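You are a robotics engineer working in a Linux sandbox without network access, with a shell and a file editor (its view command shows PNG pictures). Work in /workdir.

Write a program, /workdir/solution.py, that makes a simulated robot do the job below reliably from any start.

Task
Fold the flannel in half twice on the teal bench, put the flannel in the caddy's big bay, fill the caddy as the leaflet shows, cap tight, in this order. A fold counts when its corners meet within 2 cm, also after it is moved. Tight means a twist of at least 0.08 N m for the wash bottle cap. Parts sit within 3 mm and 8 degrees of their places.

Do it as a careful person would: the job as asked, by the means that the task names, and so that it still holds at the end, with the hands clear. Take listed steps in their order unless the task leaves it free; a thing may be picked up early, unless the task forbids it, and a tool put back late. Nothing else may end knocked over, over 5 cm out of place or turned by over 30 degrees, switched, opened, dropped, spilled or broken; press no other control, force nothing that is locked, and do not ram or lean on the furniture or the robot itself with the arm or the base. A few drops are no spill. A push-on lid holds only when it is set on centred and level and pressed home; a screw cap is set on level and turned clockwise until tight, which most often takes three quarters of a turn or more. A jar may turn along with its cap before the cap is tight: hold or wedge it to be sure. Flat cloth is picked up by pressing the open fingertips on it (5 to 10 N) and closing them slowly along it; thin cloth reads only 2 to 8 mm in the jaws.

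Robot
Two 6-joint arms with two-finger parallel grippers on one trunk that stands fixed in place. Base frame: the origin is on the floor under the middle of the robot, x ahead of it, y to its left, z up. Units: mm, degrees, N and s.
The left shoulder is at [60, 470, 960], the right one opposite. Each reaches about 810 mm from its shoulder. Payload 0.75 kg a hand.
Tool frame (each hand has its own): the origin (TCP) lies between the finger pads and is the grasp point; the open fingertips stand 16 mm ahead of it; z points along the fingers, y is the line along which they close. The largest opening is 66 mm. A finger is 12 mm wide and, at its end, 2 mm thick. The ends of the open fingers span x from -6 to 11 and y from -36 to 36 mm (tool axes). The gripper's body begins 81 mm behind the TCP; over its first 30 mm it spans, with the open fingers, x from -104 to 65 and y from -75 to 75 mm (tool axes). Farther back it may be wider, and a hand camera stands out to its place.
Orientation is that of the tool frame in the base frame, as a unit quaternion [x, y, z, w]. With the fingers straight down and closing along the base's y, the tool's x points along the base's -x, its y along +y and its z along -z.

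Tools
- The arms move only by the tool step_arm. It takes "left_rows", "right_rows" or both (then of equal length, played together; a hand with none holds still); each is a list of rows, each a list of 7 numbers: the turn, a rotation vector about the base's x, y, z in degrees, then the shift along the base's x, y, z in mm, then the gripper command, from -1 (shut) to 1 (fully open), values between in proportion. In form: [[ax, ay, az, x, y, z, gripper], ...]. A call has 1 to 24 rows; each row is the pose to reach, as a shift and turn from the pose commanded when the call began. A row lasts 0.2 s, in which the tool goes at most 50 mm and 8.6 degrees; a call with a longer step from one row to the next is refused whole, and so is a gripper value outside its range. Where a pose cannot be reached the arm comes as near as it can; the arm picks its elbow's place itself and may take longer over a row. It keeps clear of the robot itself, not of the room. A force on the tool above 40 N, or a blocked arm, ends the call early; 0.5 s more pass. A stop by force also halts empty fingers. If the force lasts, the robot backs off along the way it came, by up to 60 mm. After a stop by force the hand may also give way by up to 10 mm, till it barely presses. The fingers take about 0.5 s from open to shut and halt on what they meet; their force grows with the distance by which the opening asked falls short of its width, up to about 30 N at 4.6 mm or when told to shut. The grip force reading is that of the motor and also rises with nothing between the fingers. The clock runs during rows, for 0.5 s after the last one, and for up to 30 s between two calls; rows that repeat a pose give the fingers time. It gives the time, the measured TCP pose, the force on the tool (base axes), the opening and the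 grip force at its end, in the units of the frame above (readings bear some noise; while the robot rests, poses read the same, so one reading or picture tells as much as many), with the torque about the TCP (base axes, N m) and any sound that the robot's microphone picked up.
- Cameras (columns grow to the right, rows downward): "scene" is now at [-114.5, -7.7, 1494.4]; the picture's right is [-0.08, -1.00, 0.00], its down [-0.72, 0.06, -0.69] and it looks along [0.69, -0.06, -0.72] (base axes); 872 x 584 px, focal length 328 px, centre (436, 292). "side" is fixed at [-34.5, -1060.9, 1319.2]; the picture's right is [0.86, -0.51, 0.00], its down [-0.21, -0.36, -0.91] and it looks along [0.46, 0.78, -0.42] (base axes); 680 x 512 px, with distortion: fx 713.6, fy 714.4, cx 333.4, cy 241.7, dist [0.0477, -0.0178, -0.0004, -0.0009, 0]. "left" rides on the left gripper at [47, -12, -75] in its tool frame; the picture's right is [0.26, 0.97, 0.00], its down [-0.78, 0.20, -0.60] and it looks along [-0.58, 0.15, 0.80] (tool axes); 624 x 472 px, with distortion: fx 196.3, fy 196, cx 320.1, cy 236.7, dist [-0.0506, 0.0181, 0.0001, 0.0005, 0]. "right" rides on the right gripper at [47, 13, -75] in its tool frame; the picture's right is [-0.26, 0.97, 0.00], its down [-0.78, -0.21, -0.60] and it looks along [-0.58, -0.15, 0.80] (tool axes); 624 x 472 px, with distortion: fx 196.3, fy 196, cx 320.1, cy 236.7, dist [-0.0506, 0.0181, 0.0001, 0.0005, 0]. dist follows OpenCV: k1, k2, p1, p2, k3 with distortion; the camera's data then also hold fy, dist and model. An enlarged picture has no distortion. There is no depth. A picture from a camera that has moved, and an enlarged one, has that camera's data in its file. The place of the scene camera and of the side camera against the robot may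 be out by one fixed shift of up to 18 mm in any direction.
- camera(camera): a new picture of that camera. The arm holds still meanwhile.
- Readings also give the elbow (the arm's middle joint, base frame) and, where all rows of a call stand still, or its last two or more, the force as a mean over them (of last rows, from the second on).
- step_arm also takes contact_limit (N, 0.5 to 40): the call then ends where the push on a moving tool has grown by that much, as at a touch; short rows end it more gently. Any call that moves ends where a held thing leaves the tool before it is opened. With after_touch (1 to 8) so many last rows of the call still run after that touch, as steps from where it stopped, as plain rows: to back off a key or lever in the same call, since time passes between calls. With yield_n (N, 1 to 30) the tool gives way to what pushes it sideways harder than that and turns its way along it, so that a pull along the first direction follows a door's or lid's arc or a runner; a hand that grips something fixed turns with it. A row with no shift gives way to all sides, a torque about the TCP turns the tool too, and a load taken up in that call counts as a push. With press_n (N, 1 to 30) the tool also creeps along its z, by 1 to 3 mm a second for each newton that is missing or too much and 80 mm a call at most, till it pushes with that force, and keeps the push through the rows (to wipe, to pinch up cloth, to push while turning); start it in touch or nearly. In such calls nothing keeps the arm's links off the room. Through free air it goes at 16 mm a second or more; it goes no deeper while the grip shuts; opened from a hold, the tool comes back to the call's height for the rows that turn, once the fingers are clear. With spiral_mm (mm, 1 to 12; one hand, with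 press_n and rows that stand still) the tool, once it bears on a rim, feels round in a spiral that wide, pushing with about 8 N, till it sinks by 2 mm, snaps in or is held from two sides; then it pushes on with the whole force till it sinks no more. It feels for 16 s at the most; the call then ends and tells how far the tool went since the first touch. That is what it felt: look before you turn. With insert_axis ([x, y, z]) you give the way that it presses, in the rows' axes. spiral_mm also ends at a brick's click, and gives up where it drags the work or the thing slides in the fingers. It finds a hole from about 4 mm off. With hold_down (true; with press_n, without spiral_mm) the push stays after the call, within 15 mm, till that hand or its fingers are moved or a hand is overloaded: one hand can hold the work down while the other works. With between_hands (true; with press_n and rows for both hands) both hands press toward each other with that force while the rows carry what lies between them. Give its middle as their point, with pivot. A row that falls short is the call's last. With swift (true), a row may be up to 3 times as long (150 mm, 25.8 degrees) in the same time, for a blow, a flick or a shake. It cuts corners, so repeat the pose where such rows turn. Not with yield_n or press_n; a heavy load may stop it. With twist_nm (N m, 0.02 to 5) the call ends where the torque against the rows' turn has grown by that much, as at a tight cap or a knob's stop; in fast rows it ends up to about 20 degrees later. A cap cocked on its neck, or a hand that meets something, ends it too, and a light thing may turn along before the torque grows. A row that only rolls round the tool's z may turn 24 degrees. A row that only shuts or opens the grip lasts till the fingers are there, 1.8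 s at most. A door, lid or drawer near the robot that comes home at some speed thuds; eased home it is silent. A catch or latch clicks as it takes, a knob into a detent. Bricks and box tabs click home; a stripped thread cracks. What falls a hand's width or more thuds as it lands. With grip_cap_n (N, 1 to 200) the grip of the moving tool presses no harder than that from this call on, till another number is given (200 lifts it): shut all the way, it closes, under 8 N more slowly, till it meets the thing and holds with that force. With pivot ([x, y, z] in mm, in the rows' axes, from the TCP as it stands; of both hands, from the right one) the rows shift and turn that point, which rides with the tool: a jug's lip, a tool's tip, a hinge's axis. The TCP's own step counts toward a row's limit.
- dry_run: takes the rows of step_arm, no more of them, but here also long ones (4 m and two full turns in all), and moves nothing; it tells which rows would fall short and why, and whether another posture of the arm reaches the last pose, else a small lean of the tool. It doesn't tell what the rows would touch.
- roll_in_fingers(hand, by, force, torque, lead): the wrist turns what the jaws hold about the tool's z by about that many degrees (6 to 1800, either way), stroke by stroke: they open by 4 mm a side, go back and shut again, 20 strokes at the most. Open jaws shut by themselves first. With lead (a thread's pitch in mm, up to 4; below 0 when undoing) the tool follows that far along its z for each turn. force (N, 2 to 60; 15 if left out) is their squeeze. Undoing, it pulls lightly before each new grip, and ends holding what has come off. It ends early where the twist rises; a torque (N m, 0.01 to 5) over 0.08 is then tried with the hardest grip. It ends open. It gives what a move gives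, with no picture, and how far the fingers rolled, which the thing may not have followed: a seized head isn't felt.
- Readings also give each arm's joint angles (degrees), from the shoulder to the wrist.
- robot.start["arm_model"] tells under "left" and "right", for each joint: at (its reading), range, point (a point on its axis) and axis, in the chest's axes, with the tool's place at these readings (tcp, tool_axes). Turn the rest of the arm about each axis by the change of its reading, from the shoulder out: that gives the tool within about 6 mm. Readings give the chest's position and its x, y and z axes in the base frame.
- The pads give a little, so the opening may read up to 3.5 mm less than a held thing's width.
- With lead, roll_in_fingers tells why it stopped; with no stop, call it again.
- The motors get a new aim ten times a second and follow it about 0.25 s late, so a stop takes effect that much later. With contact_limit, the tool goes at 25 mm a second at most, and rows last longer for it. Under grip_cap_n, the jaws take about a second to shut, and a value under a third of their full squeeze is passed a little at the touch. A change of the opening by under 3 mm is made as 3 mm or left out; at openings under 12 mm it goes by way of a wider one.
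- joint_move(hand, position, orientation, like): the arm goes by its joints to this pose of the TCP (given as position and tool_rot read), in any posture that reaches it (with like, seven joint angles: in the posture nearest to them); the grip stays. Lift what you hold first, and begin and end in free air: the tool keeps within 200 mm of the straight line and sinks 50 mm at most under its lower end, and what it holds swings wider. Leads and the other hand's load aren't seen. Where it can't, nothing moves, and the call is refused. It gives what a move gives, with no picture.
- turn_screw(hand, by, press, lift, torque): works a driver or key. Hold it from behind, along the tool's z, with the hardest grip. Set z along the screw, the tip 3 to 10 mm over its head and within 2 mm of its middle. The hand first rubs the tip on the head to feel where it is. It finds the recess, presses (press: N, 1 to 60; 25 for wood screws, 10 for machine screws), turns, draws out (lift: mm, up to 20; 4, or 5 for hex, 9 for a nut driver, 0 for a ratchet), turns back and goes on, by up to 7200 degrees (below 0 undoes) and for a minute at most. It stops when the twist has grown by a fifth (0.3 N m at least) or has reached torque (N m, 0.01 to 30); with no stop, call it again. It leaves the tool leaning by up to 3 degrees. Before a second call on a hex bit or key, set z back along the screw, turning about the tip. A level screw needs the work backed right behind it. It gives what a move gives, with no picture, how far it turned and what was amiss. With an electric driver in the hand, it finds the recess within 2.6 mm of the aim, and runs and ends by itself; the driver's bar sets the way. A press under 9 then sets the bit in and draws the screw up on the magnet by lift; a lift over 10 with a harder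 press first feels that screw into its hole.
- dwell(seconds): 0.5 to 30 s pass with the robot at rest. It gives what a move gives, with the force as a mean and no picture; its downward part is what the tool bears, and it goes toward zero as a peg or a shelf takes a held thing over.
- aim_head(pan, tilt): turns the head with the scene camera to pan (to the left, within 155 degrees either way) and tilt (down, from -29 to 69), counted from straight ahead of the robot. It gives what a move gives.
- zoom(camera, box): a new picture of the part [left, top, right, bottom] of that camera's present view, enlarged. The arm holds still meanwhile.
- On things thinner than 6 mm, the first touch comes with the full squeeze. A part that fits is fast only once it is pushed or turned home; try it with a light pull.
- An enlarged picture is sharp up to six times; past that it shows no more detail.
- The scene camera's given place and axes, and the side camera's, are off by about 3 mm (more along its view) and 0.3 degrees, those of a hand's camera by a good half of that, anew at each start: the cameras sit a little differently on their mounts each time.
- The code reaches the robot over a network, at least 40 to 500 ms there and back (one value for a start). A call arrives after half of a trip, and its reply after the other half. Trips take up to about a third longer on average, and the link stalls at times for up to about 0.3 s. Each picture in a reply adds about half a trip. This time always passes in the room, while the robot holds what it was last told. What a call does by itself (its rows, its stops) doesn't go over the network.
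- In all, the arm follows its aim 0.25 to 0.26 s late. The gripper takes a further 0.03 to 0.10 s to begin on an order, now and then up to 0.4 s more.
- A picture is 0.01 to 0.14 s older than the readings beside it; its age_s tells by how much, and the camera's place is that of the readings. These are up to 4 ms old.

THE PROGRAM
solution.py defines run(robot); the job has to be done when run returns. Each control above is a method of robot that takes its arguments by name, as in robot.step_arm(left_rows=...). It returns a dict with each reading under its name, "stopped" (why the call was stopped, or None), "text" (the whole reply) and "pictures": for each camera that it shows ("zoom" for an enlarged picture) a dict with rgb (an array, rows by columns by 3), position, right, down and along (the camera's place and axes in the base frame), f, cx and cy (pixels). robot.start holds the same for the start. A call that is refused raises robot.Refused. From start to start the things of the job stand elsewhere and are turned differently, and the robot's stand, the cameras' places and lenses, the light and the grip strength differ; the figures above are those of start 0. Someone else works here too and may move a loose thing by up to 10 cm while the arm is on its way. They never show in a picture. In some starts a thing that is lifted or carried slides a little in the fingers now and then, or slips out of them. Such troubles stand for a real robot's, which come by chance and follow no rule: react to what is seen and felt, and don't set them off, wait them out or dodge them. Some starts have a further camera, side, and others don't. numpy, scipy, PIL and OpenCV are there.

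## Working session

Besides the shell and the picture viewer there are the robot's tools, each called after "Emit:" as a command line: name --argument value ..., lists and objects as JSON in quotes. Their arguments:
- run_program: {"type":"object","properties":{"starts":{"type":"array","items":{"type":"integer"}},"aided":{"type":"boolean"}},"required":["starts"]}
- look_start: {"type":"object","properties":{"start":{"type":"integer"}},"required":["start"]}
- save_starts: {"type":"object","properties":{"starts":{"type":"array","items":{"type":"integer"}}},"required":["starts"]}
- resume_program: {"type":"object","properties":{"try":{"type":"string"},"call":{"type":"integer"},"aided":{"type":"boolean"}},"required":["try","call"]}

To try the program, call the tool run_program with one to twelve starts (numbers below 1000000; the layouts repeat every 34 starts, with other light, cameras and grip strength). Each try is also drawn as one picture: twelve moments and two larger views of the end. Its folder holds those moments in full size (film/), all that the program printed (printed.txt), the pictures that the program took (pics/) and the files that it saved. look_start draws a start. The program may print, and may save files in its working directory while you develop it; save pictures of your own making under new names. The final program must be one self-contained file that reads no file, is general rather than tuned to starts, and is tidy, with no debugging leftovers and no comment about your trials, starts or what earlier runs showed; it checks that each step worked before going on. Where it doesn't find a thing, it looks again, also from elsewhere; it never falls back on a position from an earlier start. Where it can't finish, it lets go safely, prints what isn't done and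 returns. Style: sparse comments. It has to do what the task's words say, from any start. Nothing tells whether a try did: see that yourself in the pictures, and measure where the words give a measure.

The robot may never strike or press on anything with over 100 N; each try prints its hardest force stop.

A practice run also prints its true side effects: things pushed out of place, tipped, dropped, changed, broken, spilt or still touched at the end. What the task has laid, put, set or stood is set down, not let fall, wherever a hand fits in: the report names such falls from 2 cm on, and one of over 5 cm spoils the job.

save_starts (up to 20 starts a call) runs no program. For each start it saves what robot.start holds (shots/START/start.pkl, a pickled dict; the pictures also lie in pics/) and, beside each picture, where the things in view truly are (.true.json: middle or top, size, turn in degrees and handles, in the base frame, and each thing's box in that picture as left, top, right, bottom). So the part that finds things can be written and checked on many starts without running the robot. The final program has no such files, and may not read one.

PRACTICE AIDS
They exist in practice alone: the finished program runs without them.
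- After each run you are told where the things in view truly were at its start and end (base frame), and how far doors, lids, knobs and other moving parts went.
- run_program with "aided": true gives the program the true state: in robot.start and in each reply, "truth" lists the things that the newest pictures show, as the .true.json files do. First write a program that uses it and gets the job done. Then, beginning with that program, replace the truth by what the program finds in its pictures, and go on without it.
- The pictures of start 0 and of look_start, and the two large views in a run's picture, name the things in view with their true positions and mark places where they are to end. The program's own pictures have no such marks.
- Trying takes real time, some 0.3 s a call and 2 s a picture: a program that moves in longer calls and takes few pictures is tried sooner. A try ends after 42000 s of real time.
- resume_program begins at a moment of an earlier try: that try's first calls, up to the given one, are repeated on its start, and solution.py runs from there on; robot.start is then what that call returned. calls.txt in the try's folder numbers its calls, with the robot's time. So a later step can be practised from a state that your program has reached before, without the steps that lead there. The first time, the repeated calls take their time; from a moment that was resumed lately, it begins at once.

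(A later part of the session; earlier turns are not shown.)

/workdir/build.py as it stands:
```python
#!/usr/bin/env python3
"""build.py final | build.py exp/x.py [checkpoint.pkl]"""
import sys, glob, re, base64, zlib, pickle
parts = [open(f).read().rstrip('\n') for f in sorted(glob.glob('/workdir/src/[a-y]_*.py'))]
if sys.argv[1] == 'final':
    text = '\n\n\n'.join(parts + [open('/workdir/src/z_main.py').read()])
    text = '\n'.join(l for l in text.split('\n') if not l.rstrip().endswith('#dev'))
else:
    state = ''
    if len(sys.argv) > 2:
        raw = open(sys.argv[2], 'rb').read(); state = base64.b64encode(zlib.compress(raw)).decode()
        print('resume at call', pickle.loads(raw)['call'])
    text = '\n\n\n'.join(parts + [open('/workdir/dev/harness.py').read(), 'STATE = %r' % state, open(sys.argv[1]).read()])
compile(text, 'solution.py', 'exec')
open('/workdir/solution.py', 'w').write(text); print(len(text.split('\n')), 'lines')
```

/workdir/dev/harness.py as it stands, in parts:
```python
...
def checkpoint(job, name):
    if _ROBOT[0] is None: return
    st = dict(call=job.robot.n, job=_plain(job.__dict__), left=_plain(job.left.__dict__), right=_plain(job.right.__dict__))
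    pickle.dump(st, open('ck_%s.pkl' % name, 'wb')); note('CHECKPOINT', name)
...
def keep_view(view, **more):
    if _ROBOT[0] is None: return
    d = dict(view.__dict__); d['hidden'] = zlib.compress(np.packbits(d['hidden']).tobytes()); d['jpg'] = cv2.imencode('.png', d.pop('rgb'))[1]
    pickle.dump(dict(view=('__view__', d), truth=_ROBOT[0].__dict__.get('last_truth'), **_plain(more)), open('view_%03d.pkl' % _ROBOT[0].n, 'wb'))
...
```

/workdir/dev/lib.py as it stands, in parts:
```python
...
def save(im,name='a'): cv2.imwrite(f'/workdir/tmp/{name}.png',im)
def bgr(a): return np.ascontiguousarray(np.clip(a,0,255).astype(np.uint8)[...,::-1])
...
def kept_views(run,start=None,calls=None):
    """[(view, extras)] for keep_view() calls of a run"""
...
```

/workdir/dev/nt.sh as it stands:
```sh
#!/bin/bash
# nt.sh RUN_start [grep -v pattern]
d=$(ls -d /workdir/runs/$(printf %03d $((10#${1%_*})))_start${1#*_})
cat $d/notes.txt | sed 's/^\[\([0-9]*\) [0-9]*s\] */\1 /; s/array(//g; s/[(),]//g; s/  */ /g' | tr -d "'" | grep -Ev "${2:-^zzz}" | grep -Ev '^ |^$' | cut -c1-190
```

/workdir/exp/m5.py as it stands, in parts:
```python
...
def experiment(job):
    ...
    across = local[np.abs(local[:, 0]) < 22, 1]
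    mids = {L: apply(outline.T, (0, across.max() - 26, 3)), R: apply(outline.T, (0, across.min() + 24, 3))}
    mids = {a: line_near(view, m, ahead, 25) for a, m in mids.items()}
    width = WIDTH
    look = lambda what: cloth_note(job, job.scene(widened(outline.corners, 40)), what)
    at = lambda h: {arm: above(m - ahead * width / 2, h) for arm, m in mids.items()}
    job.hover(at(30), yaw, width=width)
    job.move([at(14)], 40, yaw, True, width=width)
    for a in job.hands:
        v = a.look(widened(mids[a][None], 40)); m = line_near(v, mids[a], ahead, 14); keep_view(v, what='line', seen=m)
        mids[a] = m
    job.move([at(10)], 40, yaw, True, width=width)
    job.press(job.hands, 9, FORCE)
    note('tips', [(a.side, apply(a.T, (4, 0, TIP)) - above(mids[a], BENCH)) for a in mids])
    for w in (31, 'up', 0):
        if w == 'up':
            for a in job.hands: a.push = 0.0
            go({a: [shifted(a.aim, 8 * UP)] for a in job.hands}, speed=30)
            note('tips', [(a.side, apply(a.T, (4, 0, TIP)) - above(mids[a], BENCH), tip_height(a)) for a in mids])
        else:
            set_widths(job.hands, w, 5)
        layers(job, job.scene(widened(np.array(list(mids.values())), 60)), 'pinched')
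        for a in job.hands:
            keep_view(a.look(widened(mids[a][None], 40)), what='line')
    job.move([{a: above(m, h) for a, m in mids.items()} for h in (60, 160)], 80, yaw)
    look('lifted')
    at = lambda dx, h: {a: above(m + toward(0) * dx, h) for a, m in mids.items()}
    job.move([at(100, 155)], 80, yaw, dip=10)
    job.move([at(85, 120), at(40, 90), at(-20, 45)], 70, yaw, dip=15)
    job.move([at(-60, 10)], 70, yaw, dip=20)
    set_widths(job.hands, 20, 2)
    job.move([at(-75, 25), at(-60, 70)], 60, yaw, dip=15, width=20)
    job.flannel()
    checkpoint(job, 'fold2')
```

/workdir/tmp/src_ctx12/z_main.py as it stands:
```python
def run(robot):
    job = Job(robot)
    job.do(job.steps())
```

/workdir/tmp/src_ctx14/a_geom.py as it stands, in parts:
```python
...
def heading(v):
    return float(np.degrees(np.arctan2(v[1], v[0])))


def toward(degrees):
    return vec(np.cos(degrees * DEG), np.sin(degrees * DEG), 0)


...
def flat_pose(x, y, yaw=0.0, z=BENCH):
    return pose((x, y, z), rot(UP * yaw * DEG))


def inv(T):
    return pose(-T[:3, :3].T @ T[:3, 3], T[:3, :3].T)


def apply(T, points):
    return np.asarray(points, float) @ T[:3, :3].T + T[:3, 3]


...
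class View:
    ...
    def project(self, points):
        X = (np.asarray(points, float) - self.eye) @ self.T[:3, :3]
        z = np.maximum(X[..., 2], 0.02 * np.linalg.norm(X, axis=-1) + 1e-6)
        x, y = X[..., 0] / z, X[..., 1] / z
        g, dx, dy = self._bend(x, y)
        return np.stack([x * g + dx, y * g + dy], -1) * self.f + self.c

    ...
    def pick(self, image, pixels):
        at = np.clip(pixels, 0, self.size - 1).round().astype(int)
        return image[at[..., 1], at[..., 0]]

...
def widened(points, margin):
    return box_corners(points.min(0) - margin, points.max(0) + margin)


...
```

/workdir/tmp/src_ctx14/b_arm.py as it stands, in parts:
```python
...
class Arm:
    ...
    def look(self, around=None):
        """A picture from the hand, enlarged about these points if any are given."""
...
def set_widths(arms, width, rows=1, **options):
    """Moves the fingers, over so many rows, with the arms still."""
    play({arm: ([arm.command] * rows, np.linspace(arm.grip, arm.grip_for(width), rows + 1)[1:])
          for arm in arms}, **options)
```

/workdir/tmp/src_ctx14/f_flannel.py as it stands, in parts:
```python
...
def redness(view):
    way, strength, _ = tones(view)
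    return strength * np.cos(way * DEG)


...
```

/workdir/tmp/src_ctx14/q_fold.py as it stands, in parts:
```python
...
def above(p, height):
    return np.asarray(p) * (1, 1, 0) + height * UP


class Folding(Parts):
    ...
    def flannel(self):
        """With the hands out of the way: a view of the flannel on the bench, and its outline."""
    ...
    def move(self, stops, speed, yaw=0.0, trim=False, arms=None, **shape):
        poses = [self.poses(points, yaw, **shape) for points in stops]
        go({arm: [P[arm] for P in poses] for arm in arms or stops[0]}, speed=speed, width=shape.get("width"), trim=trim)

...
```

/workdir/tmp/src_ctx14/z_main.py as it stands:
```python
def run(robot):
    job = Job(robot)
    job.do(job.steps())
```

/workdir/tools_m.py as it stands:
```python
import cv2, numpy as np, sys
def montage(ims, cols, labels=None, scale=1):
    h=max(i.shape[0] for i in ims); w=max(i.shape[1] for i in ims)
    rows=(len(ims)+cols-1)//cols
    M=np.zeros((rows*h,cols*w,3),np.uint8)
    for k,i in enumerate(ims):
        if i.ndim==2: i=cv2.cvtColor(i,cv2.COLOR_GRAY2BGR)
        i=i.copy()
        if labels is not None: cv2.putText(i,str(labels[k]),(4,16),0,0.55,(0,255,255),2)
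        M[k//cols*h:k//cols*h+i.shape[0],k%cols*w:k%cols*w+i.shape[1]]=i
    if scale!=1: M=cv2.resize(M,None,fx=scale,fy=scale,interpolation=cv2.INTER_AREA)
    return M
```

```bash
cd /workdir/dev; cat kv2.py; python3 kv2.py 3 520 112_62:93,97,101,99,103,113
```

```text
# kv2.py cols width RUN_start:call,call ... [crop=x0,y0,x1,y1 fractions]
from lib import *
cols,w=int(sys.argv[1]),int(sys.argv[2]); ims=[];names=[]
for a in sys.argv[3:]:
    rs,sel=a.split(':'); r,s=rs.split('_'); sel=sel.split(',')
    calls=[int(x) for x in sel if x.isdigit()] or None; whats=[x for x in sel if not x.isdigit()]
    for v,k in kept_views(int(r),int(s),calls):
        if whats and k.get('what') not in whats: continue
        im=bgr(v.rgb); ims.append(cv2.resize(im,(w,int(w*.68)),interpolation=cv2.INTER_AREA)); names.append(rs+' '+k['file'][-7:-4]+' '+str(k.get('what')))
save(montage(ims,cols,names,1.0)); print(len(ims))
6
```

View /workdir/tmp/a.png

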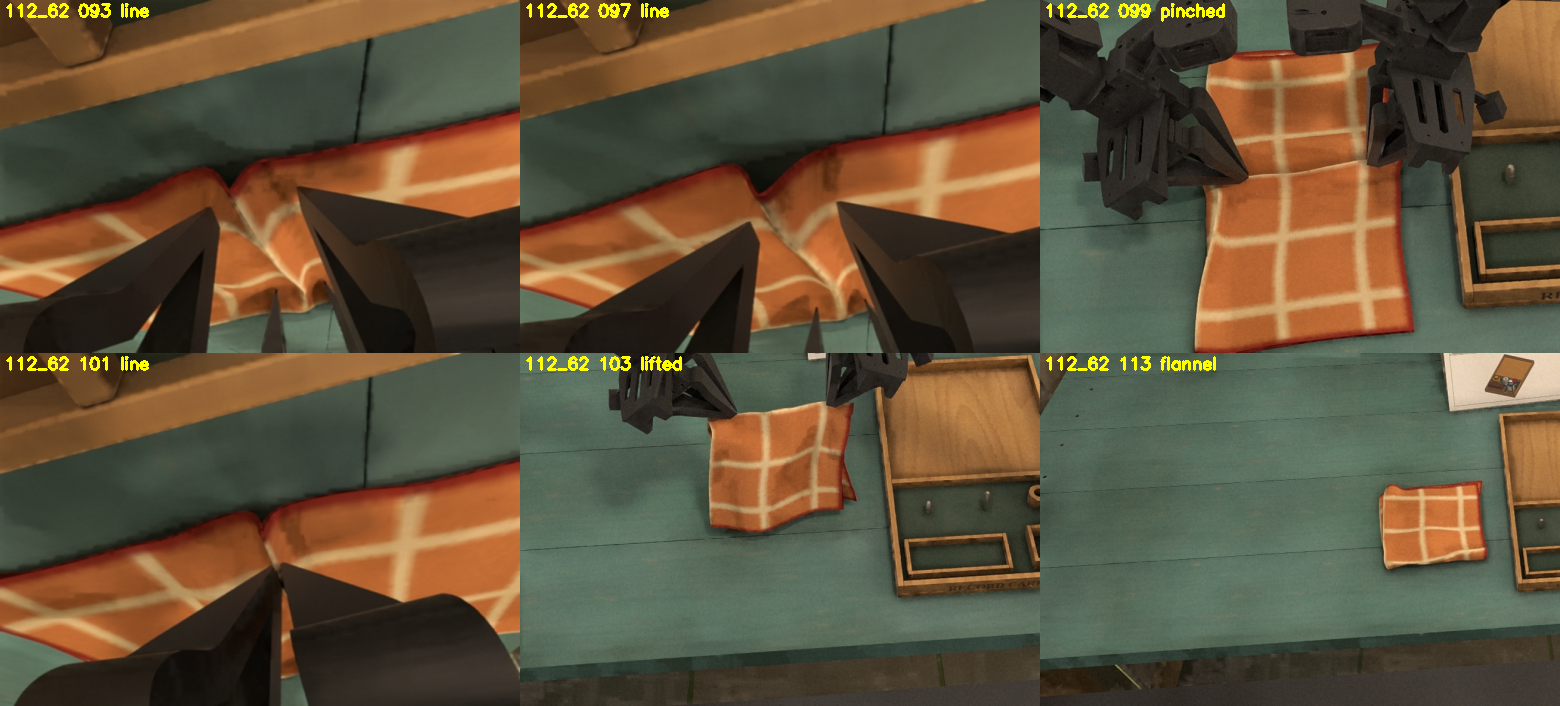

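```bash
cd /workdir; python3 - <<'EOF'
s=open('exp/m5.py').read()
a=s.index("    job.move([{a: above(m, h) for a, m in mids.items()} for h in (60, 160)]")
s=s[:a]+'''    job.move([{a: above(m, h) for a, m in mids.items()} for h in (60, 160)], 80, yaw)
    job.mids, job.yaw = [mids[a] for a in job.hands], yaw
    checkpoint(job, 'lifted')
    look('lifted')
    at = lambda dx, h: {a: above(m + toward(0) * dx, h) for a, m in mids.items()}
    job.move([at(115, 155)], 80, yaw, dip=15)
    look('lifted')
    job.move([at(100, 143), at(45, 118)], 90, yaw, dip=15)
    look('half')
    job.move([at(-10, 70)], 70, yaw, dip=20)
    look('half')
    job.move([at(-65, 12)], 70, yaw, dip=25)
    look('half')
    set_widths(job.hands, 20, 2)
    job.move([at(-75, 25), at(-60, 70)], 60, yaw, dip=15, width=20)
    job.flannel()
    checkpoint(job, 'fold2')
'''
s=s.replace("""        for a in job.hands:
            keep_view(a.look(widened(mids[a][None], 40)), what='line')
""","")
open('exp/m5.py','w').write(s)
EOF
./build.py exp/m5.py runs/107_start62/ck_turned.pkl
```

```text
resume at call 79
2386 lines
```

Emit:
resume_program --try "107_start62" --call 79 --aided true

```text
start 62: the program ran to its end; ended at 234 s after 33 calls; force stops 0; side effects: none; picture: runs/113_start62/film.png
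truly, at the start (base frame, mm): flannel middle [492.0, 115.0, 741.0], its own corners [[315.0, 249.0, 741.0], [357.0, -50.0, 741.0], [658.0, -15.0, 741.0], [617.0, 285.0, 743.0]], 100% lying open; teal bench top [620.0, -20.0, 740.0], turned -90.0 degrees; caddy's big bay top [551.0, -170.0, 748.0], turned -90.0 degrees; velvet record brush middle [347.0, -338.0, 758.0], turned -91.0 degrees; record wash bottle middle [290.0, -314.0, 780.0], turned -92.0 degrees; record weight middle [469.0, -522.0, 758.0], turned 115.0 degrees; spindle adapter middle [569.0, -467.0, 749.0], turned 72.0 degrees; spindle adapter middle [639.0, -420.0, 749.0], turned 13.0 degrees; stylus brush middle [495.0, -317.0, 760.0], turned 131.0 degrees; wash bottle cap middle [448.0, -422.0, 749.0], turned 84.0 degrees; brush stand middle [595.0, -335.0, 749.0], turned 180.0 degrees; record care caddy middle [485.0, -170.0, 761.0], turned -90.0 degrees
truly, at the end (base frame, mm): flannel middle [442.0, 50.0, 745.0], its own corners [[524.0, -27.0, 741.0], [520.0, -6.0, 741.0], [510.0, -12.0, 741.0], [519.0, -17.0, 746.0]], 28% lying open; teal bench top [620.0, -20.0, 740.0], turned -90.0 degrees; caddy's big bay top [551.0, -170.0, 748.0], turned -90.0 degrees; velvet record brush middle [347.0, -338.0, 758.0], turned -91.0 degrees; record wash bottle middle [290.0, -314.0, 780.0], turned -92.0 degrees; record weight middle [469.0, -522.0, 758.0], turned 115.0 degrees; spindle adapter middle [569.0, -467.0, 749.0], turned 72.0 degrees; spindle adapter middle [639.0, -420.0, 749.0], turned 13.0 degrees; stylus brush middle [495.0, -317.0, 760.0], turned 131.0 degrees; wash bottle cap middle [448.0, -422.0, 749.0], turned 84.0 degrees; brush stand middle [595.0, -335.0, 749.0], turned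 180.0 degrees; record care caddy middle [485.0, -170.0, 761.0], turned -90.0 degrees
```

```bash
cd /workdir/dev; ./nt.sh 113_62 | cut -c1-200 | tail -n +10; python3 kv2.py 3 520 113_62:97,99,101,103,105,112
```

```text
89 tips [left [1.61 1.28 3.93] right [ 0.82 -0.83 2.67]]
91 LAYERS pinched bottom 278 top 275 A-B [ 5. -4. -3.] D-C [ 2. 2. -2.] top 18.00 w 29.60 29.20 9.80 11.20
92 tips [left [-0.35 -0.74 14.16] np.float6410.329592864969413 right [-1.83 -0.34 11.55] np.float648.943592292658536]
93 LAYERS pinched bottom 285 top 282 A-B [ 5. -5. -3.] D-C [ 2. 2. -2.] top 19.00 w 32.00 30.40 -4.70 -3.50
95 LAYERS pinched bottom 268 top 268 A-B [ 0. -11. -3.] D-C [ 0. 1. -2.] top 20.00 w 1.60 2.40 0.60 -0.30
96 CHECKPOINT lifted
97 TRUE lifted [[450 -35 16] [431 -16 17] [428 -16 20] [455 -21 23]] top 171.00 AB 16 DC 4 max 29
99 TRUE lifted [[568 -28 9] [553 -17 12] [548 -18 14] [574 -14 20]] top 165.00 AB 19 DC 5 max 27
101 TRUE half [[552 -31 1] [544 -10 1] [531 -17 1] [549 -19 3]] top 128.00 AB 13 DC 15 max 25
103 TRUE half [[547 -30 1] [539 -9 1] [526 -17 1] [543 -19 6]] top 80.00 AB 13 DC 15 max 25
105 TRUE half [[526 -28 1] [523 -7 1] [513 -13 1] [521 -17 7]] top 24.00 AB 13 DC 12 max 21
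112 outline [[367.0 107.0] [382.0 -34.0] [522.0 -25.0] [517.0 123.0]] [154.73 165.09] 4.44
112 TRUE flannel [[527 -28 1] [523 -7 1] [513 -13 1] [522 -18 6]] top 23.00 AB 12 DC 12 max 21
112 CHECKPOINT fold2
112 END wall 132.53 cpu 2.11
6
```

View /workdir/tmp/a.png

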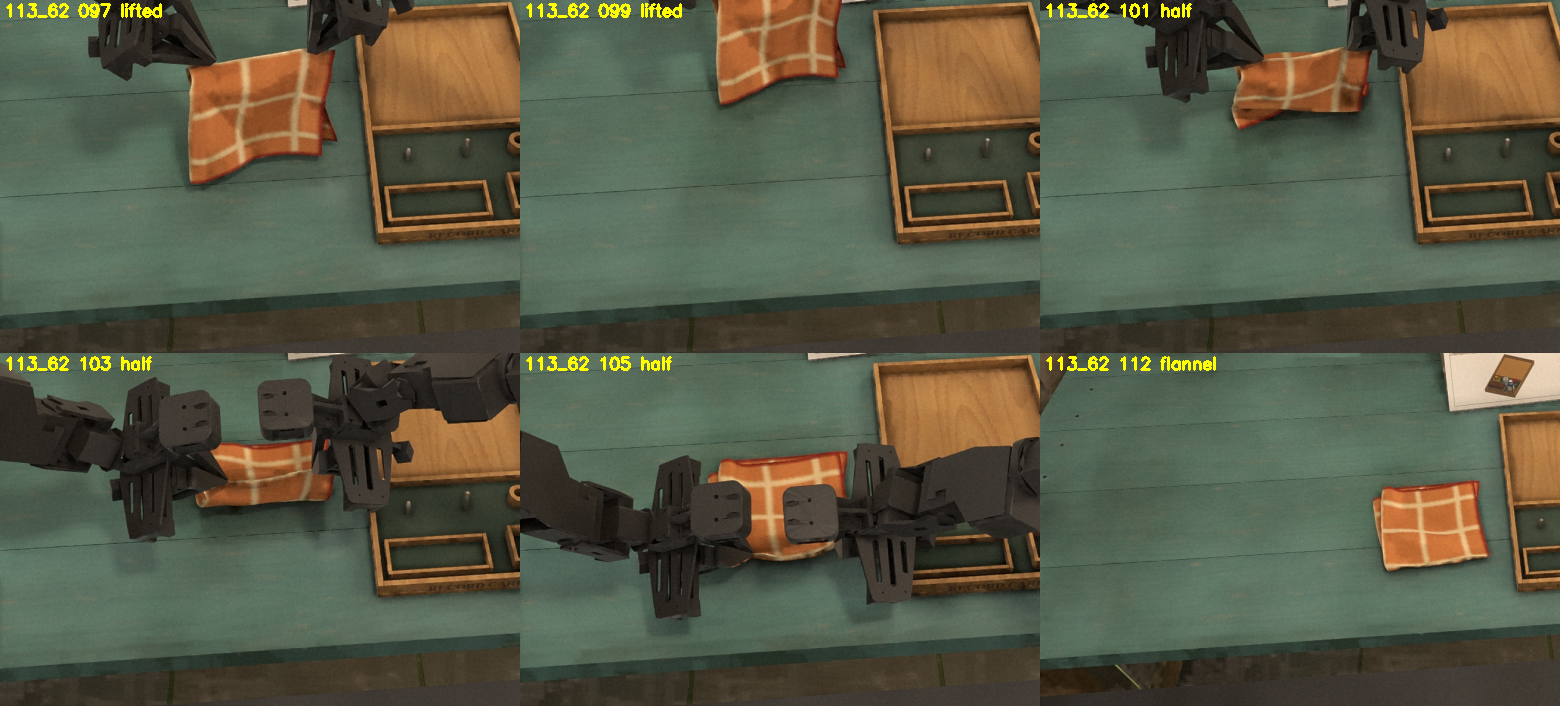

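```bash
cd /workdir/dev; cat > rest.py <<'EOF'
from lib import *
ims=[];names=[]
for r,s,c in ((105,62,44),(104,42,32),(104,61,32),(104,75,32)):
    for v,k in kept_views(r,s,[c]):
        t=[t for t in k['truth'] if t['name']=='flannel'][0]; P=np.array(t['own_corners'])
        cad=[t for t in k['truth'] if t['name']=='record care caddy']
        seen=k['seen']; P=P+np.r_[(seen-P).mean(0)[:2],0]
        yaw=heading(P[2]+P[3]-P[0]-P[1]); T=flat_pose(*P.mean(0)[:2],yaw)
        g=np.arange(-175,175,.5); X,Y=np.meshgrid(-g,-g,indexing='ij')
        pts=apply(T,np.dstack([X,Y,np.full(X.shape,2.)]))
        im=cv2.remap(v.rgb,v.project(pts).astype(np.float32),None,cv2.INTER_LINEAR)
        im=bgr(im).copy()
        for a in (-151.5,0,151.5):
            q=int((175-a)*2); cv2.line(im,(q,0),(q,700),(255,0,0),1); cv2.line(im,(0,q),(700,q),(255,0,0),1)
        print(r,s,np.round(apply(inv(T),P)[:,:2]).tolist())
        line=[]
        for x in np.arange(-140,141,20):
            st=np.arange(-25,25,.5); red=v.pick(redness(v),v.project(apply(T,np.c_[np.full(len(st),x),st,np.full(len(st),2)])))
            w=np.clip(np.median(red)-red-.1,0,1); line.append(round(float((w*st).sum()/max(w.sum(),1e-6)),1))
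        print(' y of midline along x',line)
        line=[]
        for y in np.arange(-140,141,20):
            st=np.arange(-25,25,.5); red=v.pick(redness(v),v.project(apply(T,np.c_[st,np.full(len(st),y),np.full(len(st),2)])))
            w=np.clip(np.median(red)-red-.1,0,1); line.append(round(float((w*st).sum()/max(w.sum(),1e-6)),1))
        print(' x of midline along y',line)
        ims.append(im); names.append('%d_%d'%(r,s))
save(montage(ims[:2],2,names[:2],1.0))
EOF
python3 rest.py
```

```text
105 62 [[-155.0, 151.0], [-149.0, -151.0], [155.0, -151.0], [149.0, 151.0]]
 y of midline along x [-0.6, -1.9, -2.1, -1.9, -1.1, -1.4, -2.8, -4.1, -6.0, -7.0, -7.0, -5.4, -3.0, -0.4, 1.3]
 x of midline along y [2.0, 1.0, 2.2, 4.9, 4.9, 8.9, 9.1, 0.0, 6.0, 4.8, 0.0, 4.4, 3.3, 0.1, -2.3]
104 61 [[-154.0, 151.0], [-149.0, -151.0], [155.0, -151.0], [149.0, 151.0]]
 y of midline along x [-0.8, -1.8, -2.0, -1.7, -1.3, -1.6, -3.0, -4.4, -6.5, -7.5, -7.6, -6.2, -3.9, -1.4, 0.2]
 x of midline along y [1.3, 0.5, 1.8, 4.6, 1.3, 8.5, 8.8, 0.0, 5.9, 5.1, 4.6, 4.8, 3.8, 1.1, -1.9]
104 75 [[-155.0, 151.0], [-149.0, -151.0], [155.0, -151.0], [149.0, 151.0]]
 y of midline along x [-0.4, -1.8, -1.9, -1.8, -1.3, -1.5, -2.8, -4.2, -6.2, -7.2, -7.1, -5.6, -3.3, -0.9, 1.1]
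 x of midline along y [2.1, 1.3, 2.5, 5.0, 4.7, 9.2, 9.1, 0.0, 6.1, 5.2, 0.0, 4.8, 3.9, 1.1, -2.0]
```

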